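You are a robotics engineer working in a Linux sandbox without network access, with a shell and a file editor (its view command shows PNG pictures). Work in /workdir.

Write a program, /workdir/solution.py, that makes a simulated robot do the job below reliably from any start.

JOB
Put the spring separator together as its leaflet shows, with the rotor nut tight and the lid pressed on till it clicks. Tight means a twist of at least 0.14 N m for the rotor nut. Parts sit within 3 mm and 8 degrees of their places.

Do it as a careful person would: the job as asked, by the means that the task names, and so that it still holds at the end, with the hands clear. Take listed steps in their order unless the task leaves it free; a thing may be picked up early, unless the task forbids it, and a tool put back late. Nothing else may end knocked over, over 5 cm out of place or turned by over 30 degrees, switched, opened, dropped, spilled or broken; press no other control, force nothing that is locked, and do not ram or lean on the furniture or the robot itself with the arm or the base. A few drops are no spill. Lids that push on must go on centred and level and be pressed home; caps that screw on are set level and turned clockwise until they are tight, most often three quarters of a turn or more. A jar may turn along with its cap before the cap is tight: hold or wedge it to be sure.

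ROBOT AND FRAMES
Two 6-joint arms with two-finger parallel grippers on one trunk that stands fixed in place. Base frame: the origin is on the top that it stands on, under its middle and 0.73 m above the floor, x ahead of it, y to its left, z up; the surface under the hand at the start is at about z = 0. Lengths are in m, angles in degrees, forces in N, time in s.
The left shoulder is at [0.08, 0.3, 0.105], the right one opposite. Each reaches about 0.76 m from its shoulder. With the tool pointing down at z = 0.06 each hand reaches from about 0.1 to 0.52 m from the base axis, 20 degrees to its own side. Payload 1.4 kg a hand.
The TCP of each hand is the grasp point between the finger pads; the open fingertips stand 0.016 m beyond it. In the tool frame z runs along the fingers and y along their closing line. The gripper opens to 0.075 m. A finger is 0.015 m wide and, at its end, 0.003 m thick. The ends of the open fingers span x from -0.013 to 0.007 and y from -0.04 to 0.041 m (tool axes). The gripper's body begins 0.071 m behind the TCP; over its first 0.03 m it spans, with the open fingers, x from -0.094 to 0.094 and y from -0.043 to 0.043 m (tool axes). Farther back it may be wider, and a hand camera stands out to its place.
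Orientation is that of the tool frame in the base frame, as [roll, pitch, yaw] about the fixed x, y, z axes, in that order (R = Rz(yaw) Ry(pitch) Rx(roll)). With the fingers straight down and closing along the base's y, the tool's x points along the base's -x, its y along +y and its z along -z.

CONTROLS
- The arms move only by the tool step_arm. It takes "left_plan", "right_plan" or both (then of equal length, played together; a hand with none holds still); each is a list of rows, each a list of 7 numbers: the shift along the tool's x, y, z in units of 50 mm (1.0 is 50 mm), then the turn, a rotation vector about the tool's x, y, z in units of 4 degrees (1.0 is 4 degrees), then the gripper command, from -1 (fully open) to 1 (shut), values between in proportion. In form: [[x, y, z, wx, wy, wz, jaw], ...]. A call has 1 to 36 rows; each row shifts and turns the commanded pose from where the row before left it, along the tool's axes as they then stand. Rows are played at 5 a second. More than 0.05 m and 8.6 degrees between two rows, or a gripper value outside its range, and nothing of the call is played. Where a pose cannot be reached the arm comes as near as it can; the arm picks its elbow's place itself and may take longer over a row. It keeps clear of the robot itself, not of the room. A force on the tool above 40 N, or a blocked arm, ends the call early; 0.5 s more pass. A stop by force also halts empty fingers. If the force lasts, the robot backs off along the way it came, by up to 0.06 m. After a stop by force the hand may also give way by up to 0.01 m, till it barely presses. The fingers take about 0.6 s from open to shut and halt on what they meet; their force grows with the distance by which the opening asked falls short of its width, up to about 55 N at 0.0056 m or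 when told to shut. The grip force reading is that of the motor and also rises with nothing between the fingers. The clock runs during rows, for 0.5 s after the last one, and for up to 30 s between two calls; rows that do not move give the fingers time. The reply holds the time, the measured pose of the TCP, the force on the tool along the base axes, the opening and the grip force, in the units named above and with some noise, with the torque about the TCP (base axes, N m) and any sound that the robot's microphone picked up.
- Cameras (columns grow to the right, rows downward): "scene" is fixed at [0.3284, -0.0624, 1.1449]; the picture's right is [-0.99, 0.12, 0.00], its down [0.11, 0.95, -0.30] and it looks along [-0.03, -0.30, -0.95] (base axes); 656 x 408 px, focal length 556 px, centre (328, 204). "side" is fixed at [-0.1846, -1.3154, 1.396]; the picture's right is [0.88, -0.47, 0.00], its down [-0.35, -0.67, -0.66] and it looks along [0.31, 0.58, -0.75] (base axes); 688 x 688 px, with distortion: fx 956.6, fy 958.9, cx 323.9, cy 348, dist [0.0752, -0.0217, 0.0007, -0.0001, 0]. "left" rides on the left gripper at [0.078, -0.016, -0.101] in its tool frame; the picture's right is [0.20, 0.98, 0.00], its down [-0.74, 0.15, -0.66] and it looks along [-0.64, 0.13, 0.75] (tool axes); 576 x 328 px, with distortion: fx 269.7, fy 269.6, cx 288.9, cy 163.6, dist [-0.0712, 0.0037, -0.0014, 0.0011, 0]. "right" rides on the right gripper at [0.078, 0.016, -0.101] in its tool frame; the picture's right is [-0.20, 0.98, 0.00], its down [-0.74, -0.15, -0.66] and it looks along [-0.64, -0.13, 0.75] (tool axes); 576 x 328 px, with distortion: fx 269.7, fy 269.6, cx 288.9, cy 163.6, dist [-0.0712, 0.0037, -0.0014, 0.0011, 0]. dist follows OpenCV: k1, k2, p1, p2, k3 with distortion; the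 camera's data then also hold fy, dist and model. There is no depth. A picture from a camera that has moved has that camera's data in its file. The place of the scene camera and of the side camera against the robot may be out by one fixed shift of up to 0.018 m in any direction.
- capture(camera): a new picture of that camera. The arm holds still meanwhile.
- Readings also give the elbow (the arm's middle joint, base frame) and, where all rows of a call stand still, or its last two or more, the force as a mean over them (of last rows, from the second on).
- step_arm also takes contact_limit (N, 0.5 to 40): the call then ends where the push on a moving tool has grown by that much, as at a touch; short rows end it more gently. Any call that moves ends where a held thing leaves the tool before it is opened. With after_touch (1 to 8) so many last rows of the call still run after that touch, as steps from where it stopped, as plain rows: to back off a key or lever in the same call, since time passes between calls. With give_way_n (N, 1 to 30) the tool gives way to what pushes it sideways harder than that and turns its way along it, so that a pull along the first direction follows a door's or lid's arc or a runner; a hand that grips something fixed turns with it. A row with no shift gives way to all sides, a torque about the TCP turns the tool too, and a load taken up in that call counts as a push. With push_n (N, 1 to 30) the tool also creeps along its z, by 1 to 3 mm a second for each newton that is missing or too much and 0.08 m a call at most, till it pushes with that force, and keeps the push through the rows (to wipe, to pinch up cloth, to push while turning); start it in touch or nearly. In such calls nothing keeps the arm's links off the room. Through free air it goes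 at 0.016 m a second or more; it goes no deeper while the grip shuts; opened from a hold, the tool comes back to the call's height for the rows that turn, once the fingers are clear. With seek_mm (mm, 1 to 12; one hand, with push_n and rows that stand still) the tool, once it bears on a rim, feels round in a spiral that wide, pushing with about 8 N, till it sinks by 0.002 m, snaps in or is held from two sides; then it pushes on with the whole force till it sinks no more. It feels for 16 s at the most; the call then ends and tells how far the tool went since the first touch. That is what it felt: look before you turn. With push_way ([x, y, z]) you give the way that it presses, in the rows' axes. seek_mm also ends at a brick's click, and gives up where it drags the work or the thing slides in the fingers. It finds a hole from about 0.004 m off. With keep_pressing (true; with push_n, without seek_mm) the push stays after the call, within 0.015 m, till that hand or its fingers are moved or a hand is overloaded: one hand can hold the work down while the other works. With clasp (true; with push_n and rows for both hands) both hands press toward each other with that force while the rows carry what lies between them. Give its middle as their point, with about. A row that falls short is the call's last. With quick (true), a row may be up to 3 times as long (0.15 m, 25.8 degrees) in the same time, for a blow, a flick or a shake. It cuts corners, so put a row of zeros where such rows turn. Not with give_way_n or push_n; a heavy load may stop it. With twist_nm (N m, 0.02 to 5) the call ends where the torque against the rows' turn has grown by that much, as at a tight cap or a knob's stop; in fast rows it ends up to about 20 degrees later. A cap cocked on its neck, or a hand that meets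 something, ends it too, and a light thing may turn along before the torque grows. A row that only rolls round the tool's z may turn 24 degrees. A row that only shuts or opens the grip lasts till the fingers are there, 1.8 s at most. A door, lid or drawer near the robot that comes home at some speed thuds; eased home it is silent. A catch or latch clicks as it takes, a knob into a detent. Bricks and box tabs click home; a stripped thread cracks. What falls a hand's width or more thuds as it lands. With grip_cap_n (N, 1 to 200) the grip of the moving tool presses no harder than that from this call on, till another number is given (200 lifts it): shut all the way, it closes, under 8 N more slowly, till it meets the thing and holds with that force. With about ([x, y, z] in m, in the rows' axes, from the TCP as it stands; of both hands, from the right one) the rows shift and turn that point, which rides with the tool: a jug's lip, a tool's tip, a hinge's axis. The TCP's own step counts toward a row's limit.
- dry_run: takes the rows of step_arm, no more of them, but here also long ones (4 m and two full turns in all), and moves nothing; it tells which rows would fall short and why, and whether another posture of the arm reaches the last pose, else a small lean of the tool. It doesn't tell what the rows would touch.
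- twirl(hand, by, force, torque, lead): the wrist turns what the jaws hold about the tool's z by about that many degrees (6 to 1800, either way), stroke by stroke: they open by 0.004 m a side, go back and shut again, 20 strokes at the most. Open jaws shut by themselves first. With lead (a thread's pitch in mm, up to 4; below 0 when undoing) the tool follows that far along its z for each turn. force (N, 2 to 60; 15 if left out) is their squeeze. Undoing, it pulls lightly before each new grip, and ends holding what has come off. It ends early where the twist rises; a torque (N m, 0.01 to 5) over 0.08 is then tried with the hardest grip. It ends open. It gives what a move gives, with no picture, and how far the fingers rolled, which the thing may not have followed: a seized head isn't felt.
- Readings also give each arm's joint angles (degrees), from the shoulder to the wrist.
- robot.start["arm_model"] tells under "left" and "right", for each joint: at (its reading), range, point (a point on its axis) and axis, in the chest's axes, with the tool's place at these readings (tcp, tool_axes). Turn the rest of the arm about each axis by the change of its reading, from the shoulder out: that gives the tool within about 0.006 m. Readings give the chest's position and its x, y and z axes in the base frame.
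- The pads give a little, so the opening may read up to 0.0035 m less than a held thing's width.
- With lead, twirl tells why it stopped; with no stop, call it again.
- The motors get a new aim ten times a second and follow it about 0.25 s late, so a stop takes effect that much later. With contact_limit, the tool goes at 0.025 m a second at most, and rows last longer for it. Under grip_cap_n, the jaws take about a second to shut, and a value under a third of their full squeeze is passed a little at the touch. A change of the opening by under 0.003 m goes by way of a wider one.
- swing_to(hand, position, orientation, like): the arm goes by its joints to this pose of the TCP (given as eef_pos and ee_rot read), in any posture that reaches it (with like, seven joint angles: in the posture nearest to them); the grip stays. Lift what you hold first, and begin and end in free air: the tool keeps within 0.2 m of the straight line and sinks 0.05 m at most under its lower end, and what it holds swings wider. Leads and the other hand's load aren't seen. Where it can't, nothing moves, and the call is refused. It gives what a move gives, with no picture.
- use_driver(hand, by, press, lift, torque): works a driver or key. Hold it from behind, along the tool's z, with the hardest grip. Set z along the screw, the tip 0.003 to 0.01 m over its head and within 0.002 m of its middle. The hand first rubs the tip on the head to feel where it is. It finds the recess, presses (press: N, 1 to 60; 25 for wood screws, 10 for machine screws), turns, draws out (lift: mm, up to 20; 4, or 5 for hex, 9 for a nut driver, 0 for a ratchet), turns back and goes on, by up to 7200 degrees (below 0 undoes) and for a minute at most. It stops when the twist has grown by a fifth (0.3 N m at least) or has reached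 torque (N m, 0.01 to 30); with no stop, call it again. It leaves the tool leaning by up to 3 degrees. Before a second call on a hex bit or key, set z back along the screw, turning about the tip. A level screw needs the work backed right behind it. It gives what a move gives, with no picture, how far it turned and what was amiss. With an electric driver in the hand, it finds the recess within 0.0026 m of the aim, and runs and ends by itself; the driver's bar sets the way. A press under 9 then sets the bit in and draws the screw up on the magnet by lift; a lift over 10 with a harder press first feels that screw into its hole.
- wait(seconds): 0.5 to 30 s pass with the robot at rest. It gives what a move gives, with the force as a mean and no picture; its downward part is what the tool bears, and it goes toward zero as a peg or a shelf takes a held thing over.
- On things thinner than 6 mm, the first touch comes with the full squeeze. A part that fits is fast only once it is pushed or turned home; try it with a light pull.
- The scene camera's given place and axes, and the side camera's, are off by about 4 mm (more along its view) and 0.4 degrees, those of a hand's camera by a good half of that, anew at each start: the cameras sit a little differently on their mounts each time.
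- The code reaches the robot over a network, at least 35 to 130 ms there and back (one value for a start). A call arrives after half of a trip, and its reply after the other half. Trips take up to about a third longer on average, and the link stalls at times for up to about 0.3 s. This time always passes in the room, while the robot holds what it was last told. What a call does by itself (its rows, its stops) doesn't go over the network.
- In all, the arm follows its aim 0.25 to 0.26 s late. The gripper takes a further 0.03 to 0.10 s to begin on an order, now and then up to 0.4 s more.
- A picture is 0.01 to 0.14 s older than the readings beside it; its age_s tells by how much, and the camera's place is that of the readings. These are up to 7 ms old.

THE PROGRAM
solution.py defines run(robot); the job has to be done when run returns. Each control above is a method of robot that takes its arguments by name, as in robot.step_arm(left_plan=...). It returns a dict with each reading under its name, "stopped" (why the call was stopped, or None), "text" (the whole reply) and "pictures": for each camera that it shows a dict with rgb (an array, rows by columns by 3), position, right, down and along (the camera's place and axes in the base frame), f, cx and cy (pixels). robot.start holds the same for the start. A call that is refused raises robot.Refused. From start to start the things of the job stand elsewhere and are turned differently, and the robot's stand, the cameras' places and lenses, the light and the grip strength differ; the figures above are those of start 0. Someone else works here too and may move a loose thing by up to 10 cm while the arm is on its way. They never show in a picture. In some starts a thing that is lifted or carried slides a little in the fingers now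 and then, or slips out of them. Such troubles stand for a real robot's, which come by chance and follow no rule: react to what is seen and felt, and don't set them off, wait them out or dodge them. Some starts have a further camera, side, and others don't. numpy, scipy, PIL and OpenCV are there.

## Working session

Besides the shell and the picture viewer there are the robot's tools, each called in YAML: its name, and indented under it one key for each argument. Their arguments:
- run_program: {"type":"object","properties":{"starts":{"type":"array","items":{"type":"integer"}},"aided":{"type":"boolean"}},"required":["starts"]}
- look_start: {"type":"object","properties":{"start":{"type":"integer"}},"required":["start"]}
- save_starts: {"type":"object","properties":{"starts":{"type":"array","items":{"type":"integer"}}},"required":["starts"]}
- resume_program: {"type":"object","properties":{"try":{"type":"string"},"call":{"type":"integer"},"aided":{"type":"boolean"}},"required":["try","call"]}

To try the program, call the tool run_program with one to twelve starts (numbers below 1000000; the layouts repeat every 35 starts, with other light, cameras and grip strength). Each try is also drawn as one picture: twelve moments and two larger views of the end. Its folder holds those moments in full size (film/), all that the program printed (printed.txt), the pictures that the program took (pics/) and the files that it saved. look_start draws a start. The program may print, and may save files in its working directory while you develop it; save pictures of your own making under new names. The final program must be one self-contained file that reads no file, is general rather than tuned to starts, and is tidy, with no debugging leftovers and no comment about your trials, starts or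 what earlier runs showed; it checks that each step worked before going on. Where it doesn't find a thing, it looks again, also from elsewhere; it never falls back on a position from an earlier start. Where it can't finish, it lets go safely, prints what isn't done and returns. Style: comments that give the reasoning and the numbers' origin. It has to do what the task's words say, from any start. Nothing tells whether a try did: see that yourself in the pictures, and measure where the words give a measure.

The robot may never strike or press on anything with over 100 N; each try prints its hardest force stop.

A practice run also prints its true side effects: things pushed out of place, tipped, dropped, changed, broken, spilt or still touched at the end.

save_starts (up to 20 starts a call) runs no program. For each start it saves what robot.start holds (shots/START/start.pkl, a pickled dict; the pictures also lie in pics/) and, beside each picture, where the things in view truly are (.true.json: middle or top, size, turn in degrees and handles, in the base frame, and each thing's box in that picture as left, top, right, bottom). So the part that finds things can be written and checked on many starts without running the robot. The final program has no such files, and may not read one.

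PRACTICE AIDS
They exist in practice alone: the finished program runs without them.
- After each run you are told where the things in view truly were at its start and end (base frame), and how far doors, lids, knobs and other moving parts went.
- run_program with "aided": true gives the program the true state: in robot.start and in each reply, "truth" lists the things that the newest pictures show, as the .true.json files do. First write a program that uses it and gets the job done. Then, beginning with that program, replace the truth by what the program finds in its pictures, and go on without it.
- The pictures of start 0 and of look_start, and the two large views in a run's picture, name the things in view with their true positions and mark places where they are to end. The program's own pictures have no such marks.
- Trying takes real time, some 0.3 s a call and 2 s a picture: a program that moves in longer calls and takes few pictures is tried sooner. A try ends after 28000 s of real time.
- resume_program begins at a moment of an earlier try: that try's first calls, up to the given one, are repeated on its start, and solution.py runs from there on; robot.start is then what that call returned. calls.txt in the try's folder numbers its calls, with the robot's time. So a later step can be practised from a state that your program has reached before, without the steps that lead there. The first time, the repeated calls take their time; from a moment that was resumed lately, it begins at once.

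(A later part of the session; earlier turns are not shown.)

```bash
cd /workdir && cat src/p6_look.py src/p7_plan.py
```

```text
class World:
    """The things on the table and the robot's ways of looking at them."""

    def __init__(self, robot):
        self.robot = robot
        self.arms = [Arm(robot, 'right'), Arm(robot, 'left')]
        pictures = robot.start['pictures']
        self.cameras = [FixedCamera(name, pictures[name]) for name in ('scene', 'side') if name in pictures]
        self.survey = Survey(self.arms + self.cameras)
        self.base = Thing('base', base_shape(), 'grey', 360)
        self.base.seated = True
        self.cup = Part('catch cup', cup_shape(), 'blue', 0)
        self.rotor = Part('rotor', rotor_shape(), 'orange', 90)
        self.nut = Part('rotor nut', nut_shape(), 'steel', 0)
        self.drum = Part('drum', drum_shape(), 'cream', 360)
        self.gate = Part('chute gate', gate_shape(), 'black', 180, [motion([-18.5, 0, 5.8, 0, 90, 0])])
        self.lid = Part('lid', lid_shape(), 'blue', 0)
        self.hopper = Part('hopper', hopper_shape(), 'orange', 0)
        self.cup.held(55, shift([50 * Z]), (10, 6))
        self.rotor.held(20, shift(19.5 * Z) @ turn(Z, np.arange(0, 90, 15)), (7, 5, 3, 1))
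        self.nut.held(23.6, shift([7 * Z]), (4.5, 3, 1.5, 0))
        for x in (62, 72, 88):
            self.drum.held(24, shift([x, 0, 37]) @ turn(Z, [0, 180]), (7,), cost=(x - 62) / 5)
        wall = turn(Z, np.arange(0, 360, 30))[:, None] @ shift([0, 38.75, 58]) @ turn(Z, [0, 180])
        self.drum.held(5, wall.reshape(-1, 4, 4), (5,), asides=(1, 4.5, 8), cost=30)
        self.gate.held(21.6, shift([29.3 * Z]), (3.5, 2, 0.5, -1), asides=(-1, 0, 1), leans=range(33, 62, 4))
        self.gate.held(21.6, shift([29.3 * Z]), (3.5, 1.5, -0.5, -2.5), asides=(-6, -3, 0, 3, 6), leans=range(60, 136, 10))
        self.gate.held(37, motion([[0, 0, 18.5, 90, 0, 0]]) @ turn(Y, 90) @ turn(Z, [0, 180]), (3.5, 2, 0.5), cost=8)
        self.lid.held(32, shift([20 * Z]), (6, 4, 2, 0))
        self.hopper.held(56, shift([41 * Z]), (8, 5))
        self.cup.fitted(self.base, (98, 0, 5.5), (6.5,), 25)
        self.rotor.fitted(self.base, (0, 0, 73), (36, 22), 48)
        self.nut.fitted(self.base, (0, 0, 99), (10,), 22)
        self.drum.fitted(self.base, (0, 0, 70), (8,), 54)
        self.gate.fitted(self.drum, (68, 0, 25.8), (21.7,), 32)
        self.lid.fitted(self.drum, (0, 0, 54.8), (7.2,), 22)
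        self.hopper.fitted(self.lid, (0, 0, 12.5), (14.5,), 27)
        self.rest = Thing('gate rest', rest_shape(), 'wood', 180)
        self.leaflets = [Thing('leaflet', leaflet_shape(), 'paper', 360) for _ in range(2)]
        self.parts = [self.cup, self.rotor, self.nut, self.drum, self.gate, self.lid, self.hopper]

    @property
    def things(self):
        return [thing for thing in [self.base, self.rest] + self.leaflets + self.parts if thing.spot]

    @property
    def main(self):
        """The arm that does the fitting; the other only fetches what that one can't reach."""
        return min(self.arms, key=lambda arm: length(arm.foot - self.base.middle))

    def view(self, rig, picture=None):
        """A picture, with the robot's own parts marked in it."""
        picture = picture or self.robot.capture(camera=rig.name)['pictures'][rig.name]
        joints = np.zeros(6)
        if rig in self.arms:
            # The picture's own pose is given ten times as finely as the tool's.
            taken = frame([picture['right'], picture['down'], picture['along']], picture['position'])
            joints = rig.chain.joints_for(taken @ inverse(rig.seat))
        view = View(picture, rig, joints)
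        balls = np.vstack([POLE] + [arm.balls() for arm in self.arms if arm is not rig])
        view.cover_balls(apply(view.from_base, balls[:, :3]), balls[:, 3] + 6)
        if rig in self.arms:
            for finger in rig.fingers(rig.opening):
                view.cover_block(apply(inverse(rig.eye), finger), 5)
            view.cover_block(apply(inverse(rig.eye), PALM_FACE), 5)
        return view

    def others(self, view, thing):
        """What may hide the thing in this view."""
        placed = [(other, other.pose) for other in self.things]
        placed += [(arm.load, arm.pose @ arm.grip) for arm in self.arms if arm.load]
        return [(other.shape, view.from_base @ place) for other, place in placed if other is not thing]

    def note(self, thing, fit, spot):
        thing.spot = spot
        spot.seen_by.add(fit.view.rig)
        self.survey.add(fit, spot)

    def track(self, view, thing):
        """Fit a thing where it should be. If it is plainly not there, forget its place."""
        spot = thing.spot
        pose, others = view.from_base @ spot.pose, self.others(view, thing)
        share = view.outline(thing.shape, pose, others)[3]
        if share < 0.15 or (view.rig in self.arms and length(pose[:3, 3]) > 450):
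            return None
        fit = view.find_near(thing, pose, others, self.survey.doubt(view, spot) + np.diag(LEEWAY ** 2))
        if not fit or fit.merit < 0.36 or self.survey.surprise(fit, spot) > 40: log('    track', thing.name, 'share %.2f' % share, fit and 'merit %.2f chi %.1f' % (fit.merit, self.survey.surprise(fit, spot)))
        if fit and fit.merit > 0.36:
            if self.survey.surprise(fit, spot) < 40:
                self.note(thing, fit, spot)
                return fit
            if thing in self.parts and share > 0.5:  # it has been nudged
                self.note(thing, fit, Spot(shift((view.pose @ fit.pose - spot.pose)[:3, 3] * [1, 1, 0]) @ spot.pose, spot.spread))
                return fit
        elif share > 0.7 and thing in self.parts and not thing.seated:
            thing.let_downs.append(thing.middle)
            thing.spot = None
        return None

    def search(self, view, thing):
        """Look all over the picture for a thing whose place isn't known."""
        others = self.others(view, thing)
        if thing in self.leaflets:  # they stand in a row at the back, facing the robot
            seeds, reach, swing, spread = [(500, y, 0) for y in range(-500, 601, 100)], 70, 6, PROPPED
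        else:
            seeds, reach, swing = view.blobs(thing, others)[:6], max(20, 0.7 * thing.shape.radius), 180
            spread = PROPPED if thing is self.gate else STANDING
        found = []
        for seed in seeds:
            score, place = view.find_on_table(thing, seed, thing.rests[0], others, reach, swing)
            if score < 0.4 or self.overlaps(thing, place):
                continue
            spot = Spot(place, spread)
            fit = view.align(thing, view.from_base @ place, others, self.survey.doubt(view, spot), score)
            if fit:
                middle = apply(place, thing.shape.middle[None])
                tried = sum(length(middle - old)[0] < 15 for old in thing.let_downs)
                found.append((fit.merit * min(1, 0.4 + 0.7 * fit.share) * 0.85 ** tried, (fit, spot)))
        merit, best = best_of(found + [(0, None)])
        log('search', view.rig.name, thing.name, np.sort([f[0] for f in found])[::-1].round(2), best and best[1].pose[:3, 3].round())
        if merit > (0.3 if thing in self.leaflets else 0.4):
            self.note(thing, *best)

    def overlaps(self, thing, place):
        """Whether the thing would stand in another there, or on an arm's mounting plate."""
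        middle = apply(place, thing.shape.middle[None])[0]
        if any((np.abs(middle - arm.foot)[:2] < (42, 105)).all() for arm in self.arms):
            return True
        if thing in self.leaflets:
            return any(other.spot and length(other.middle - middle) < 400 for other in self.leaflets)
        return any(other is not thing and not (thing is self.gate and other is self.base)
                   and length((other.middle - middle)[:2]) < 25 for other in self.things)

    def follow_load(self, view):
        """Fit the held part; tells whether it is still in the fingers."""
        arm = view.rig
        part, pose = arm.load, inverse(arm.eye) @ arm.grip
        A = adjoint(inverse(arm.grip) @ shift(10 * Z))
        fit = view.find_near(part, pose, self.others(view, part), A @ np.diag(SLIDE ** 2) @ A.T)
        if fit:
            moved = twist_of(shift(-10 * Z) @ arm.eye @ fit.pose @ inverse(arm.grip) @ shift(10 * Z))
            x = twist_of(inverse(fit.pose) @ pose)
            log('  load', part.name, 'merit %.2f share %.2f' % (fit.merit, fit.share), 'moved', moved, 'chi %.1f' % (x @ fit.H @ x - 2 * fit.b @ x), 'open %.1f' % arm.opening)
        return fit

    def look(self, rig, picture=None, search=False):
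        """Take a picture and bring all places up to date by it."""
        view = self.view(rig, picture)
        view.fits = {thing: self.track(view, thing) for thing in self.things if thing not in self.leaflets}
        log('look', rig.name, ' '.join('%s %.2f' % (t.name[-5:], f.merit) for t, f in view.fits.items() if f))
        if search:
            # Of two things of one colour, the one whose model doesn't fit the other comes first.
            for thing in (*self.leaflets, self.base, self.drum, self.lid, self.cup, self.rotor, self.hopper,
                          self.rest, self.gate, self.nut):
                if not thing.spot and not any(arm.load is thing for arm in self.arms):
                    self.search(view, thing)
        return view


# ---------------------------------------------------------------- getting about

ROOMY = 40     # clearances beyond this are all the same
CRUISE = 72    # a hand travels this high: over the tallest loose part (62), wherever it has been moved to
BACK = 45      # the hand stops this far short of a part, to look at it
RISE = 30      # and lifts it this far straight up
DRAWN_IN = np.array([-35, 115, 75, 90])  # shoulder, elbow and wrist with the hand high and near the arm's foot


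class Planner:
    """Finds postures and ways that keep an arm clear of everything known."""

    def __init__(self, world):
        self.world = world

    def scene(self, fitted=(), gone=()):
        """Where everything is, or would be with these parts fitted and those out of the way."""
        places = {thing: (thing.pose, thing.seated) for thing in self.world.things}
        places.update({part: (part.place, True) for part in fitted if not part.seated})
        return {thing: place for thing, place in places.items() if thing not in gone}

    def clearance(self, arm, joints, scene=None, gap=None):
        """For each posture, the least distance of the arm, load and all, from anything else.

        With a `gap` it is for grasping. The table and what is assembled are known so
        well that a fingertip's millimetre from them then counts as 3.5.
        """
        hand = arm.outside() if gap is None else arm.hand(gap)
        links, fixed = arm.link_balls(joints), arm.chain.carriers < 2
        points = np.concatenate([apply(arm.tool(joints), hand[:, :3]), links[:, ~fixed]], 1).astype(np.float32)
        radii = np.broadcast_to(np.r_[hand[:, 3], arm.chain.radii[~fixed]], points.shape[:2])
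        scale = np.where(radii == 0, 1 if gap is None else 3.5, 1)
        room = np.minimum(scale * (points[..., 2] - radii), ROOMY)
        for thing, (place, seated) in (scene or self.scene()).items():
            shape, local = thing.shape, apply(inverse(place).astype(np.float32), points)
            padding = radii + 5 * (thing in self.world.leaflets)  # these are seen only from afar
            near = np.maximum(shape.low - local, local - shape.high).max(-1) - padding < room
            apart = shape.distance(local[near]) - padding[near]
            room[near] = np.minimum(room[near], apart * (scale[near] if seated else 1))
        room = room.min(1)
        # The robot itself: the post, the other arm, and this arm's own foot and upper arm.
        some = (radii[0] > 0) | (np.arange(radii.shape[1]) % 8 == 0)
        balls = np.vstack([POLE] + [other.balls()[-len(other.body) - len(other.chain.radii):]
                                    for other in self.world.arms if other is not arm])
        apart = length(points[:, some, None] - balls[:, :3]) - balls[:, 3] - radii[:, some, None]
        some[len(hand):] = False
        own = length(points[:, some, None] - links[:, None, fixed]) - arm.chain.radii[fixed] - radii[:, some, None]
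        return np.minimum(room, np.minimum(apart.min((1, 2)), own.min((1, 2))))

    def way(self, arm, goal):
        """The readings, row by row, of a clear way to the goal: straight if it can be, else raised or drawn in."""
        start = arm.chain.joints_for(arm.aim)
        hand = arm.outside()
        raised = [np.array([0, -lift, 0, 0, 0, 0]) for lift in (0, 8, 18, 32)]
        routes = [[start, start + a, goal + b, goal] for a in raised for b in raised]
        routes += [[start, start + a, np.r_[start[0], DRAWN_IN, start[5]], np.r_[goal[0], DRAWN_IN, goal[5]], goal + b, goal]
                   for a in raised[:3] for b in raised[:3]]
        routes = [route for route in routes if arm.chain.margin(np.array(route[1:-1])).min() > -1]
        routes.sort(key=lambda route: np.abs(np.diff(route, axis=0)[:, :4]).max(1).sum())
        best = (-np.inf, None)
        for route in routes:
            path = np.vstack([start] + [arm.joint_line(a, b, 15) for a, b in zip(route, route[1:])])
            tools = arm.tool(path)
            gone = np.r_[0, np.cumsum(length(np.diff(tools[:, :3, 3], axis=0)))]

            def spare(have, wanted, slope):
                """Near its ends a way can't have much more than they have."""
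                ramp = np.minimum(have[0] + slope * gone, have[-1] + slope * (gone[-1] - gone)) - 3
                return (have - np.minimum(wanted, ramp)).min()

            low = spare((apply(tools, hand[:, :3])[..., 2] - hand[:, 3]).min(1), CRUISE, 0.5) / 4
            if low > best[0]:
                best = best_of([best, (min(low, spare(self.clearance(arm, path), 25, 0.3)), route)])
            if best[0] >= 0:
                break
        log('way', arm.name, '%.1f' % best[0], best[1] and (len(best[1]), best[1][0][1] - best[1][1][1], best[1][-1][1] - best[1][-2][1]))
        if best[0] < -10:
            raise Setback('there is no clear way for the %s arm' % arm.name)
        route = best[1]
        return np.vstack([arm.joint_line(a, b) for a, b in zip(route, route[1:])] + [goal])

    def vantages(self, arm, target, distances, least=20):
        """Postures from which the hand's camera has the target between the picture's edge and the fingertips."""
        heading = np.degrees(np.arctan2(*(target - arm.foot)[1::-1]))
        leans = motion([(0, 0, 0, aside, -out, 0) for out in (-15, 0, 15, 30, 45, 60) for aside in (-20, 0, 20)])
        turns = turn(Z, heading) @ leans[:, None] @ turn(Z, np.arange(-120, 121, 20)) @ DOWN
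        spots = apply(arm.eye, np.outer(distances, unit(np.array([0, -0.3, 1]))))
        joints = arm.joints_for((shift(target) @ turns[:, :, None] @ shift(-spots)).reshape(-1, 4, 4))
        joints = joints[arm.chain.margin(joints) > 3]
        eyes, tips = arm.camera(joints, arm.errors)[:, :3, 3], arm.tool(joints)[:, :3, 3]
        joints = joints[(angle_between(unit(eyes - target), Z) < 55) & (tips[:, 2] > CRUISE + TIP)]
        return joints[self.clearance(arm, joints) > least] if len(joints) else joints

    def free_spots(self, part, shun=None):
        """Places on the table with room for the part and a hand, the best first. Around the base there is table."""
        world = self.world
        spots = TABLE_GRID[(length(TABLE_GRID - world.base.middle * [1, 1, 0]) < 220) & (TABLE_GRID[:, 0] > 130)]
        if shun is not None:
            spots = spots[length((spots - shun)[:, :2]) > 170]
        room = np.full(len(spots), np.inf)
        for thing in world.things:
            if thing is not part:
                points = apply(thing.pose, thing.shape.points[::3])
                room = np.minimum(room, length(spots[:, None, :2] - points[:, :2]).min(1))
                room[thing.shape.distance(apply(inverse(thing.pose), spots + 3 * Z)) < 0] = 0
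        room -= max(20, *(part.shape.high - part.shape.middle))
        merit = np.minimum(room, 60) - 0.15 * np.abs(length(spots - world.main.foot) - 340)
        best = []
        for i in np.argsort(-merit):
            if room[i] > 10 and all(length(spots[i] - other) > 70 for other in best):
                best.append(spots[i])
        return best[:5]

    def ease(self, part, scene):
        """The least cost of just picking the part up."""
        cost = np.inf
        for arm in self.world.arms:
            if cost > 30:
                cost = min(cost, Station(self, arm, part, part.pose, RISE, scene).carry()[0])
        return cost

    def errand(self, part, direct=True, shun=None):
        """The best next move for a part, or None.

        Where no grasp serves both ends, the part is set down on the way, better placed or turned.
        """
        main, now = self.world.main, self.scene()
        then = self.scene(fitted=self.world.parts[:self.world.parts.index(part)])
        goal = Station(self, main, part, part.place, part.over, then)
        cost, hold = Station(self, main, part, part.pose, RISE, now).carry(goal) if direct else (np.inf, None)
        best = cost - 15, hold and Errand(main, part, hold, None)  # 15 for the risk of handling it twice
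        if cost < 45:
            return best[1]
        stops = []
        for spot, lies in product(self.free_spots(part, shun), part.rests):
            middle = apply(lies, part.shape.middle[None])[0] * [1, 1, 0]
            for yaw in range(0, 360, 30) if part.period or abs(lies[2, 2]) < 0.99 else [0]:
                stops.append(Station(self, main, part, shift(spot) @ turn(Z, yaw) @ shift(-middle) @ lies, RISE, then))
        stops = sorted(stops, key=lambda stop: stop.bounds(goal).min())[:30]
        for arm in sorted(self.world.arms, key=lambda arm: arm is not main):
            here = Station(self, arm, part, part.pose, RISE, now)
            least = here.carry()[0]
            for stop in stops:
                if least + stop.bounds(goal).min() + 30 * (arm is not main) < best[0] - 8:
                    cost, hold = here.carry(Station(self, arm, part, stop.place, RISE, now))
                    cost += 30 * (arm is not main) + (stop.carry(goal)[0] if hold else 0)
                    if cost < best[0]:
                        best = cost, Errand(arm, part, hold, stop.place)
        log('errand', part.name, '%.0f' % best[0])
        return best[1]

    def next_move(self, part):
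        """What to do next so as to fit this part, and without shutting in a later one."""
        parts = self.world.parts
        loose = [other for other in parts if other.spot and not other.seated and other is not part]
        first, direct = part, True
        for other in loose:
            rest = [thing for thing in loose if thing is not other]
            in_seat = part.shape.distance(apply(inverse(part.place) @ other.pose, other.shape.points)).min() < 4
            afterwards = self.ease(other, self.scene([part], rest))
            if in_seat or afterwards > 25 and afterwards > self.ease(other, self.scene(gone=rest + [part])) + 6:
                first, direct = other, False
                break
        errand = self.errand(first, direct)
        if errand:
            return errand
        # Loose parts may be in the hand's way: move the one whose absence helps most, or else the nearest.
        others = [other for other in loose + [part] if other is not first]
        if self.ease(first, self.scene(gone=others)) + 10 < self.ease(first, self.scene()):
            blocker = min(others, key=lambda other: (round(min(self.ease(first, self.scene(gone=[other])), 99) / 10),
                                                     length(other.middle - first.middle)))
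            errand = self.errand(blocker, False, shun=first.middle)
        errand = errand or not direct and self.errand(part)
        if not errand:
            raise Setback('there is no way to grasp the ' + first.name)
        return errand


class Hold(NamedTuple):
    grasp: Grasp
    turned: np.ndarray  # the turn of the part that makes no difference
    gap: float          # how far to open


class Errand(NamedTuple):
    arm: Arm
    part: Part
    hold: Hold
    stop: np.ndarray  # where to set it down; None for its seat


class Station:
    """The ways in which an arm can hold a part at one place: by each grasp, at each turn that makes no difference."""

    def __init__(self, planner, arm, part, place, rise, scene, grasps=None):
        self.planner, self.arm, self.part, self.place, self.rise = planner, arm, part, place, rise
        self.scene = {thing: where for thing, where in scene.items() if thing is not part}
        self.grasps = grasps or part.grasps
        self.tools = place @ part.turns @ np.array([grasp.pose for grasp in self.grasps])[:, None]
        self.rough = np.full(self.tools.shape[:2], np.inf)  # the costs, but for clearance
        self.known = {}
        # Fingers that point down, more or less, stay off the table and can get there.
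        hand = arm.hand(self.grasps[0].width)
        able = self.tools[..., 2, 2] < -0.4
        able[able] = (self.tools[able][:, 2] @ np.c_[hand[:, :3], np.ones(len(hand))].T - hand[:, 3]).min(1) > 0.7
        if able.any():
            able[able] = arm.chain.margin(arm.joints_for(self.tools[able])) > -2
        if able.any():
            tools = self.tools[able]
            stops = self.stops(tools)
            margin = arm.chain.margin(arm.joints_for(stops)).min(1)
            tipped = length(twist_of(inverse(tools[:, None]) @ stops[:, [0, -1]])[..., 3:])
            awkward = 0.1 * angle_between(tools[:, :3, 2], -Z) + 0.3 * np.abs(90 - angle_between(tools[:, :3, 1], Z))
            self.rough[able] = np.where(margin > 1, 40 / np.clip(margin, 3, 20) + awkward + tipped @ [3, 1], np.inf)

    def stops(self, tools):
        """Each pose, with the hand drawn back from it and with the part lifted from it."""
        drawn = self.arm.eased(tools[:, None] @ shift(np.outer([0, 0.3, 0.7], -BACK * Z)), TIP * Z)
        foot = (inverse(tools) @ self.place)[:, None, :3, 3]
        return np.concatenate([drawn, self.arm.eased(shift(np.outer([0.4, 1], self.rise * Z)) @ tools[:, None], foot)], 1)

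    def best(self, index):
        """The least cost of one grasp here, clearance included, and the hold that has it."""
        if index not in self.known:
            grasp, able, best = self.grasps[index], np.flatnonzero(np.isfinite(self.rough[index])), (np.inf, None)
            joints = self.arm.joints_for(self.stops(self.tools[index, able])).reshape(-1, 6) if len(able) else ()
            for play, extra in ((16, 0), (8, 8)):  # a narrow opening asks for a surer aim
                if len(able) and best[0] > self.rough[index].min() + extra + 3:
                    gap = min(grasp.width + play, WIDEST)
                    room = self.planner.clearance(self.arm, joints, self.scene, gap).reshape(len(able), -1).min(1)
                    costs = self.rough[index, able] + extra + np.where(room > 2.5, 60 / np.clip(room, 1, 20), np.inf)
                    if costs.min() < best[0]:
                        best = costs.min(), Hold(grasp, self.part.turns[able[costs.argmin()]], gap)
            self.known[index] = best
        return self.known[index]

    def bounds(self, goal=None):
        """For each grasp, the least that it can cost to take the part from here (to the goal)."""
        return np.array([grasp.cost for grasp in self.grasps]) + self.rough.min(1) + 3 + (goal.rough.min(1) + 3 if goal else 0)

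    def carry(self, goal=None):
        """The least cost of taking the part from here (to the goal), and the hold for it."""
        bounds, best = self.bounds(goal), (np.inf, None)
        for index in np.argsort(bounds):
            if bounds[index] >= best[0] - 3:
                break
            cost, hold = self.best(index)
            if hold:
                cost += hold.grasp.cost + (goal.best(index)[0] if goal else 0)
                if cost < best[0]:
                    best = cost, hold
        return best
```

```bash
cd /workdir && cat src/p8_work.py src/p9_debug.py; cat dev/build.sh dev/pics.py dev/util.py dev/t7.py; ls runs dev; python3 dev/lay.py
```

```text
# ---------------------------------------------------------------- the work

class Fitter:
    def __init__(self, robot):
        self.world = World(robot)
        self.planner = Planner(self.world)
        self.calibrated = set()

    def travel(self, arm, joints):
        if not arm.play(self.planner.way(arm, joints)):
            raise Setback('the %s arm was stopped on its way' % arm.name)

    def park(self, arm, swing=0):
        self.travel(arm, np.r_[swing, DRAWN_IN, 0])

    def look_from_above(self):
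        for camera in self.world.cameras:
            self.world.look(camera, search=True)

    def take_stock(self):
        world = self.world
        for camera in world.cameras:
            world.look(camera, world.robot.start['pictures'][camera.name], search=True)
        for arm in world.arms[::-1]:
            self.park(arm)
        if len(world.things) < 11:
            self.look_from_above()

    def calibrate(self, arm, thing):
        """Look at a thing from postures that differ as much as they can: this shows the arm's errors."""
        postures = self.planner.vantages(arm, thing.middle, (210, 250), 35)
        chosen = [np.abs(postures - arm.joints).max(1).argmin()]
        for _ in range(6):
            chosen.append(length((postures[:, None] - postures[chosen]) * [1, 1, 1, 1, 1, 0.5]).min(1).argmax())
        for joints in sorted(postures[chosen], key=lambda joints: joints[5]):
            self.travel(arm, joints)
            self.world.look(arm)
        self.calibrated.add(arm)

    def inspect(self, arm, thing):
        postures = self.planner.vantages(arm, thing.middle, (220, 260))
        self.travel(arm, postures[np.abs(postures - arm.joints).max(1).argmin()])
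        self.world.look(arm, search=True)

    def pick(self, arm, part, hold):
        def tool():
            return part.pose @ hold.turned @ hold.grasp.pose

        arm.gap = hold.gap
        self.travel(arm, arm.joints_for(arm.eased(tool() @ shift(-0.7 * BACK * Z))))
        self.world.look(arm)
        arm.line(arm.eased(tool() @ shift(-20 * Z)))
        arm.settle(tool() @ shift(-14 * Z), 1.5)
        arm.settle(tool())
        log('at part', twist_of(inverse(tool()) @ arm.pose))
        arm.jaws(0)
        log('shut', arm.opening, arm.reply[arm.name + '_gripper_force'], twist_of(inverse(tool()) @ arm.pose))
        before = part.pose
        part.spot = Spot(part.pose, STANDING * [0.07, 0.07, 1, 4, 4, 0.15])
        view = self.world.look(arm)
        log('shifted', twist_of(inverse(before) @ part.pose))
        arm.load, arm.grip, part.spot = part, inverse(arm.pose) @ part.pose, None
        log('grip', twist_of(arm.grip @ hold.turned @ hold.grasp.pose))
        arm.line(arm.eased(shift(RISE * Z) @ arm.told))
        self.world.follow_load(self.world.look(arm))

    def bring(self, arm, place, rise):
        """Carry the load to `rise` over a place; gives the turn of it that suits the arm best."""
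        part = arm.load
        grasp = Grasp(inverse(arm.grip), arm.opening, 0)
        _, hold = Station(self.planner, arm, part, place, rise, self.planner.scene(), [grasp]).carry()
        if not hold:
            raise Setback('the %s cannot be put there as it is held' % part.name)
        self.travel(arm, arm.joints_for(arm.eased(shift(rise * Z) @ place @ hold.turned @ grasp.pose)))
        self.world.follow_load(self.world.look(arm))
        return hold

    @staticmethod
    def offset(arm, seat, tool=None):
        """How the held part lies to its seat: x, y, its height, and its turns."""
        return twist_of(inverse(seat) @ (arm.pose if tool is None else tool) @ arm.grip)

    def guide(self, arm, seat, height, press=None, **options):
        """One step toward `height` over the seat that also takes out what the part is off; gives what is left.

        The joints are springs, so a command `press` mm below the part pushes with about 0.65 N for each.
        """
        now, told = self.offset(arm, seat), self.offset(arm, seat, arm.told)
        wanted = self.offset(arm, seat, arm.eased(seat @ shift(height * Z) @ inverse(arm.grip)))
        step = now + np.clip(told - now + 0.7 * (wanted - now), -4, 4)
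        step[2] = told[2] + height - now[2] if press is None else now[2] - press
        arm.line(seat @ motion(step) @ inverse(arm.grip), **options)
        now = self.offset(arm, seat)
        log('   guide %.1f' % height, now, 'lag', now - step, 'F', arm.force, arm.reply['stopped'] or '', [v for k, v in arm.reply.items() if 'sound' in k or 'hear' in k] or '')
        return now - wanted * [1, 1, 0, 1, 1, 1]

    def wiggle(self, arm, seat, radius):
        """Rub the part round in a spiral, and twist it to and fro."""
        t = np.linspace(0, 1, 31)[1:]
        swell = radius * np.minimum(1.25 * t, 5 - 5 * t)
        rub = np.c_[swell * np.cos(8 * np.pi * t), swell * np.sin(8 * np.pi * t), np.zeros((30, 3)), swell * np.sin(5 * np.pi * t)]
        arm.play(arm.joints_for(seat @ motion(self.offset(arm, seat, arm.told) + rub) @ inverse(arm.grip)))
        log('   wiggle', radius, self.offset(arm, seat))

    def enter(self, arm, seat, entry):
        """Centre the part just over an entry and push it in."""
        self.guide(arm, seat, entry + 5)
        for height in (3, 2, 1.5, 1.5, 1.5, 1.5):
            off = self.guide(arm, seat, entry + height)
            if length(off[:2]) < 0.5 and height < 3:
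                break
        for press in (4, 5, 6):
            if self.guide(arm, seat, entry, press)[2] < entry - 2.5:
                return
        for radius in (2, 3.5, 5):
            self.wiggle(arm, seat, radius)
            if self.guide(arm, seat, entry, 6)[2] < entry - 2.5:
                return
        raise Setback('the %s does not go in' % arm.load.name)

    def release(self, arm, gap, place, spread):
        part = arm.load
        arm.line(arm.pose)
        arm.jaws(gap)
        arm.load, part.spot = None, Spot(place, spread)
        arm.line(arm.eased(arm.pose @ shift(-0.7 * BACK * Z)))
        self.world.look(arm)
        log('released', part.name, part.spot and twist_of(inverse(place) @ part.pose))

    def put_down(self, arm, place):
        hold = self.bring(arm, place, RISE)
        seat = place @ hold.turned
        level = seat @ inverse(arm.grip)
        arm.settle(shift(5 * Z) @ level, 2)
        arm.line(shift(-7 * Z) @ arm.told)
        self.release(arm, hold.gap, seat, STANDING * [0.1, 0.1, 1, 1, 1, 0.2])

    def screw(self, arm, seat, gap):
        part = arm.load
        for stroke in range(4):
            start = self.offset(arm, seat)
            # the widest clockwise stroke
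            yaws = np.arange(-240, 241, 6)
            able = arm.chain.margin(arm.joints_for(seat @ shift(start[2] * Z) @ turn(Z, yaws) @ inverse(arm.grip))) > 3
            log('able', yaws[able].min(), yaws[able].max(), 'at', start)
            low, high = yaws[able].min(), yaws[able].max()
            yaw = 0 if stroke == 0 else high
            while yaw - 18 > low:
                z = self.offset(arm, seat)[2] - 4
                arm.play(arm.joints_for(seat @ shift(z * Z) @ turn(Z, yaw - np.array([6, 12, 18])) @ inverse(arm.grip)))
                yaw -= 18
                here = seat @ turn(Z, yaw)
                log('   turn', yaw, self.offset(arm, here), 'M', arm.reply[arm.name + '_ft_torque'], 'F', arm.force, 'q', (arm.joints - arm.chain.joints_for(arm.aim))[5].round(2), 'open %.1f' % arm.opening, arm.reply['stopped'] or '', [v for k, v in arm.reply.items() if 'sound' in k or 'hear' in k] or '')
                if abs(arm.reply[arm.name + '_ft_torque'][2]) > 0.35:
                    return
            z = self.offset(arm, seat)[2]
            arm.line(arm.pose)
            arm.jaws(gap)
            arm.play(arm.joints_for(seat @ shift(z * Z) @ turn(Z, np.arange(yaw, high + 1, 6)) @ inverse(arm.grip)))
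            arm.settle(seat @ shift(z * Z) @ turn(Z, high) @ inverse(arm.grip))
            arm.jaws(0)

    def insert(self, arm):
        part = arm.load
        hold = self.bring(arm, part.place, part.over)
        seat = part.place @ hold.turned
        if part.over - part.entries[0] > 15:
            self.guide(arm, seat, part.entries[0] + 12)
            self.world.follow_load(self.world.look(arm))
            seat = part.place @ hold.turned
        if part is self.world.nut:
            self.guide(arm, seat, 15)
            for height in (13, 12, 11.5, 11.5):
                self.guide(arm, seat, height)
            for press in (4, 5, 5, 5):
                self.guide(arm, seat, 8, press)
            self.screw(arm, seat, hold.gap)
        else:
            for entry in part.entries:
                self.enter(arm, seat, entry)
            self.guide(arm, seat, 2)
            for press in (4, 5, 5) + (10, 15, 20, 25, 30) * (part is self.world.lid):
                self.guide(arm, seat, 0, press)
                if part is self.world.lid: log(arm.reply['text'][-200:])
        self.world.follow_load(self.world.look(arm))
        part.seated = True
        self.release(arm, hold.gap, seat, SEATED)

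    def fit(self, part):
        world = self.world
        for _ in range(8):
            if part.seated:
                return
            if not part.spot:
                self.park(world.main)
                self.look_from_above()
            arm, moved, hold, stop = self.planner.next_move(part)
            log('ERRAND', arm.name, moved.name, 'seat' if stop is None else stop[:3, 3], 'w', hold.grasp.width, 'gap', hold.gap, 't', arm.reply['t'])
            if arm not in self.calibrated:
                self.calibrate(arm, moved)
            if arm not in moved.spot.seen_by:
                self.inspect(arm, moved)
                continue
            self.pick(arm, moved, hold)
            if stop is None:
                self.insert(arm)
            else:
                self.put_down(arm, stop)
                if arm is not world.main:
                    self.park(arm)


def main(robot):
    fitter = Fitter(robot)
    fitter.take_stock()
    fitter.calibrate(fitter.world.main, fitter.world.base)
    for part in fitter.world.parts:
        fitter.fit(part)
    fitter.park(fitter.world.main)


# DEBUG
import pickle, time, traceback
np.set_printoptions(linewidth=200, suppress=True, precision=2)
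VERBOSE = True
LOG = []
def log(*a):
    if VERBOSE: LOG.append(' '.join(map(str, a)))
    if VERBOSE == 2: print(LOG[-1])

class Recorder:
    def __init__(s, robot):
        s.robot, s.start, s.Refused, s.calls = robot, robot.start, robot.Refused, []
    def __getattr__(s, name):
        def call(**k):
            try:
                r = getattr(s.robot, name)(**k)
            except s.Refused as e:
                s.calls.append((name, k, str(e))); raise
            c = dict(r); c['pictures'] = {n: {**p, 'rgb': cv2.imencode('.png', p['rgb'])[1]} for n, p in r.get('pictures', {}).items()}
            s.calls.append((name, k, c))
            if name == 'capture': log('[%d]' % len(s.calls))
            return r
        return call
    def save(s):
        with open('log.txt', 'w') as f: f.write('\n'.join(LOG) + '\n')
        with open('rec.pkl', 'wb') as f: pickle.dump((dict(s.start), s.calls), f)

def run(robot):
    robot = Recorder(robot); t0 = time.time(), time.process_time()
    try: main(robot)
    except Exception:
        log(traceback.format_exc()); print(traceback.format_exc()[-600:])
    print('calls', len(robot.calls), 'real %.0f cpu %.0f' % (time.time() - t0[0], time.process_time() - t0[1]))
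    robot.save()
#!/bin/bash
cd /workdir; cat src/p[0-9]*.py $1 > dev/sol.py; cp dev/sol.py solution.py
import sys,pickle,cv2,numpy as np,glob
sys.path.insert(0,'/workdir/dev')
from mont import mont
def load(run):
    return pickle.load(open(glob.glob('/workdir/runs/%03d_*/rec.pkl'%int(run))[0],'rb'))
def image(calls,n):
    p=list(calls[n-1][2]['pictures'].values())[0]; return cv2.imdecode(p['rgb'],1)[...,::-1].copy()
if __name__=='__main__':
    s,c=load(sys.argv[1]); ns=list(map(int,sys.argv[2:]))
    mont([image(c,n) for n in ns],'/workdir/dev/m.png',cols=2 if len(ns)<5 else 3,scale=1.3 if len(ns)<5 else 1,labels=ns)
import sys,pickle,time; sys.path.insert(0,'/workdir/dev')
from sol import *
from mont import mont
from lay import things as true_things
np.set_printoptions(linewidth=200,suppress=True,precision=2)
class Fake:
    def __init__(s,i): s.start=pickle.load(open(f'/workdir/shots/{i}/start.pkl','rb'))
    def capture(s,camera): return s.start
NAMES={'catch cup':'catch cup','rotor':'orange rotor','rotor nut':'rotor nut','drum':'separator drum','chute gate':'chute gate','lid':'drum lid','hopper':'feed hopper','gate rest':'gate rest'}
def true_place(T,name):
    if name=='base':
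        r=T['gate rest']['centre']; return shift([1000*r[0]+110,1000*r[1]+70,0])@turn(Z,-90)
    t=T[NAMES[name]]; c=1000*np.array(t['centre']); R=turn(Z,t['yaw'])
    if name=='chute gate': return shift(c)@R@turn(Y,t['tilt'])@shift([0,0,-18.5])
    return shift(c*[1,1,0])@R@shift([-32*(name=='drum'),0,0])
def true_leaflets(T):
    return [shift(1000*np.array(t['centre'])*[1,1,0])@turn(Z,t['yaw']+90)@shift([-96.5,0,0]) for k,t in T.items() if 'leaflet' in k]
def draw(view,items,scale=2,mask=True):
    im=view.rgb[...,::-1].astype(np.uint8).copy()
    if mask: m=view.robot_depth<FAR; im[m]=im[m]//2+np.uint8([60,0,60])
    im=cv2.resize(im,None,fx=scale,fy=scale,interpolation=cv2.INTER_CUBIC)
    for k,(sh,P) in enumerate(items):
        _,uv,_,_=view.outline(sh,P,[o for j,o in enumerate(items) if j!=k])
        for u in uv: cv2.circle(im,tuple(np.round(((u+0.5)*scale-0.5)*16).astype(int)),12,(0,255,0),-1,cv2.LINE_AA,4)
    return im
from util import *
import sol; sol.VERBOSE=False
def truth_world(i):
    w=World(Fake(i)); T=true_things(i)
    w.base.spot=Spot(true_place(T,'base'),STANDING)
    for t in w.parts+[w.rest]:
        try: t.spot=Spot(true_place(T,t.name),STANDING)
        except KeyError: print('missing',t.name)
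    for l,P in zip(w.leaflets,true_leaflets(T)): l.spot=Spot(P,STANDING)
    for a in w.arms: a.joints=np.r_[0,DRAWN_IN,0]; a.aim=a.chain.forward(a.joints)
    return w
if __name__=='__main__':
  for i in map(int,sys.argv[1:]):
    t=time.time(); w=truth_world(i); P=Planner(w); out=[]; t1=time.time()
    for p in w.parts:
        txt=''
        try:
          for k in range(5):
            e=P.next_move(p); T=e.part.pose@e.hold.turned@e.hold.grasp.pose
            c=Station(P,e.arm,e.part,e.part.pose,RISE,P.scene(),[e.hold.grasp]).carry()[0]
            txt+='%s %s%.0f w%d c%.0f'%(e.part.name[-4:],e.arm.name[0],angle_between(T[:3,2],-Z),e.hold.grasp.width,c)
            if e.stop is None: break
            e.part.spot=Spot(e.stop,STANDING); txt+=' > '
        except Setback as e: txt+='FAIL'
        if '>' in txt or 'FAIL' in txt or c>20: out.append(txt)
        p.spot=Spot(p.place,STANDING); p.seated=True
    print(i,' | '.join(out),'%.0fs'%(time.time()-t1),flush=True)
dev:
Cs5.pkl
ba.py
ba5.pkl
ba5b.pkl
base0.py
build.sh
core0.py
exp1.py
grip0.py
grip1.py
hues.pkl
kerr.py
kin.py
lay.py
m.png
m2.png
model1.py
mont.py
pics.py
sc0.png
sc1.png
sc2.png
show.py
sol.py
t1.py
t2.py
t3.py
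t4.pkl
t4.py
t4b.py
t5.py
t6.py
t7.py
t8.py
t9.py
util.py
vis0.py

runs:
002_start1
004_start1
005_start5
006_start12
007_start2
008_start12
009_start12
010_start12
 0 M(0.348,-0.382) cup(35,-26) rot(22,-22) nut(16,-42) dr(46,-16,78) g(44,-36,-162) lid(19,-57) hop(40,-59) hL(63,19,-90) 
 1 M(0.348,-0.082) cup(16,-16) rot(26,6) nut(43,-11) dr(47,8,-83) g(37,-34,25) lid(23,-31) hop(26,-3) sL(63,-12,-90) hL(63,49,-90) 
 2 M(0.348,-0.082) cup(43,-16) rot(22,4) nut(25,-27) dr(36,10,101) g(44,-27,-15) lid(34,-31) hop(12,-13) sL(63,-12,-90) hL(63,49,-90) 
 3 M(0.298,-0.032) cup(38,2) rot(10,7) nut(34,17) dr(42,18,-91) g(13,-14,-16) lid(24,-21) hop(40,-10) sL(58,-7,-90) hL(58,54,-90) 
 4 M(0.348,-0.082) cup(48,-32) rot(17,-2) nut(18,-11) dr(34,9,57) g(15,-22,-51) lid(25,-36) hop(36,-32) sL(63,-12,-90) hL(63,49,-90) 
 5 M(0.298,-0.032) cup(40,-13) rot(26,6) nut(38,1) dr(41,14,-96) g(44,-6,-18) lid(31,-28) hop(43,-28) sL(58,-8,-91) hL(58,54,-90) 
 6 M(0.348,-0.082) cup(45,-20) rot(22,1) nut(24,11) dr(37,10,13) g(14,-20,32) lid(28,-32) hop(47,-32) sL(63,-12,-91) hL(63,49,-90) 
 7 M(0.348,-0.382) cup(43,-31) rot(20,-17) nut(47,-11) dr(38,-18,85) g(29,-26,55) lid(35,-60) hop(14,-54) hL(63,19,-90) sL(62,-46,-92) 
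 8 M(0.298,-0.032) cup(38,-11) rot(19,13) nut(22,3) dr(39,12,-117) g(43,-23,89) lid(26,-26) hop(7,-13) sL(58,-7,-90) hL(58,54,-90) 
 9 M(0.298,-0.032) cup(32,-25) rot(18,18) nut(36,15) dr(39,6,-1) g(42,-2,-150) lid(18,-20) hop(12,4) sL(58,-7,-90) hL(58,54,-90) 
10 M(0.298,-0.032) cup(20,1) rot(21,19) nut(21,9) dr(39,11,54) g(39,-1,53) lid(20,-23) hop(32,-28) sL(58,-8,-89) hL(58,54,-90) 
11 M(0.298,-0.082) cup(31,-34) rot(23,10) nut(2,-16) dr(38,-1,-79) g(24,-12,0) lid(10,-14) hop(31,-23) sL(58,-12,-90) hL(58,49,-90) 
12 M(0.298,-0.032) cup(38,-6) rot(26,12) nut(26,4) dr(41,7,-93) g(12,-10,-176) lid(15,1) hop(4,-14) sL(58,-7,-91) hL(58,54,-90) 
13 M(0.348,-0.082) cup(28,2) rot(45,-10) nut(26,11) dr(42,1,-176) g(40,-33,18) lid(29,-30) hop(13,-9) sL(63,-14,-90) hL(63,49,-90) 
14 M(0.298,-0.032) cup(48,20) rot(7,-11) nut(22,-17) dr(38,1,-94) g(15,10,167) lid(24,-26) hop(38,-27) sL(56,-10,-91) hL(58,54,-90) 
15 M(0.348,-0.082) cup(46,-12) rot(28,7) nut(59,13) dr(41,11,110) g(22,-26,48) lid(12,-14) hop(43,-28) sL(63,-12,-90) hL(63,49,-90) 
16 M(0.348,-0.032) cup(45,-4) rot(15,16) nut(22,2) dr(40,21,-178) g(43,-21,-60) lid(33,-22) hop(45,-13) hL(63,54,-90) sL(63,-2,-89) 
17 M(0.298,-0.032) cup(20,0) rot(17,14) nut(43,-3) dr(37,17,-153) g(31,-23,-124) lid(42,-25) hop(18,-18) sL(58,-7,-90) hL(58,54,-90) 
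18 M(0.348,-0.282) cup(44,-30) rot(19,-19) nut(22,-30) dr(36,-14,103) g(36,-38,-12) lid(18,-46) hop(43,-45) sL(62,-31,-89) hL(63,29,-90) 
19 M(0.348,-0.132) cup(26,-35) rot(45,5) nut(16,-32) dr(41,-6,-175) g(28,-10,0) lid(19,-6) hop(44,-30) hL(63,44,-90) sL(62,-10,-86) 
20 M(0.348,-0.182) cup(45,-35) rot(47,-16) nut(14,-38) dr(32,-9,-130) g(17,-22,84) lid(24,-35) hop(35,-33) sL(63,-22,-90) hL(63,39,-90) 
21 M(0.348,-0.032) cup(43,-8) rot(21,15) nut(27,0) dr(39,11,-2) g(24,-23,-90) lid(42,-32) hop(31,-24) sL(63,-7,-89) hL(63,54,-90) 
22 M(0.298,-0.132) cup(38,-14) rot(26,12) nut(18,-14) dr(39,-2,92) g(38,-32,108) lid(5,-12) hop(19,-36) sL(58,-17,-91) hL(58,44,-90) 
23 M(0.348,-0.082) cup(30,7) rot(23,-6) nut(42,-7) dr(47,7,-94) g(22,12,-81) lid(17,-25) hop(48,-31) sL(63,-12,-90) hL(63,49,-90) 
24 M(0.348,-0.132) cup(46,-38) rot(31,8) nut(12,-24) dr(44,2,2) g(48,-26,-163) lid(26,-32) hop(40,-28) sL(63,-17,-90) hL(63,44,-90) 
25 M(0.348,-0.182) cup(30,0) rot(18,-13) nut(34,-11) dr(46,-5,-86) g(40,8,-149) lid(18,-38) hop(43,-47) hL(63,39,-90) 
26 M(0.348,-0.082) cup(46,-12) rot(27,11) nut(31,-0) dr(46,2,-83) g(10,-8,-140) lid(37,-28) hop(48,-26) sL(63,-12,-90) hL(63,49,-90) 
27 M(0.348,-0.032) cup(44,-25) rot(31,8) nut(23,5) dr(45,2,-93) g(21,-4,-156) lid(28,-24) hop(42,-12) sL(63,-7,-90) hL(63,54,-90) 
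28 M(0.298,-0.032) cup(38,-12) rot(6,-13) nut(21,-19) dr(35,9,4) g(6,10,174) lid(32,-21) hop(38,-1) sL(57,-5,-87) hL(58,54,-90) 
29 M(0.348,-0.182) cup(25,-14) rot(22,-5) nut(17,-19) dr(45,-14,-86) g(14,-32,81) lid(18,-44) hop(42,-49) hL(63,39,-90) 
30 M(0.348,-0.082) cup(45,-23) rot(21,4) nut(38,-31) dr(39,11,-133) g(17,-21,-158) lid(28,-34) hop(33,-23) hL(63,49,-90) sL(63,-10,-91) 
31 M(0.298,-0.032) cup(39,-4) rot(18,14) nut(31,10) dr(34,21,-175) g(14,-11,96) lid(20,0) hop(41,-21) hL(58,54,-90) sL(58,-2,-91) 
32 M(0.348,-0.032) cup(45,-6) rot(20,7) nut(29,-31) dr(44,11,-97) g(27,-21,-138) lid(38,-26) hop(10,-12) sL(62,-5,-88) hL(63,54,-90) 
33 M(0.348,-0.182) cup(43,-31) rot(44,-17) nut(27,-30) dr(36,-2,-128) g(34,-42,-118) lid(22,-39) hop(46,-42) hL(63,39,-90) 
34 M(0.298,-0.032) cup(38,-28) rot(7,-16) nut(19,-4) dr(36,10,105) g(23,8,-24) lid(25,-24) hop(36,-18) sL(58,-11,-91) hL(58,54,-90) 
```

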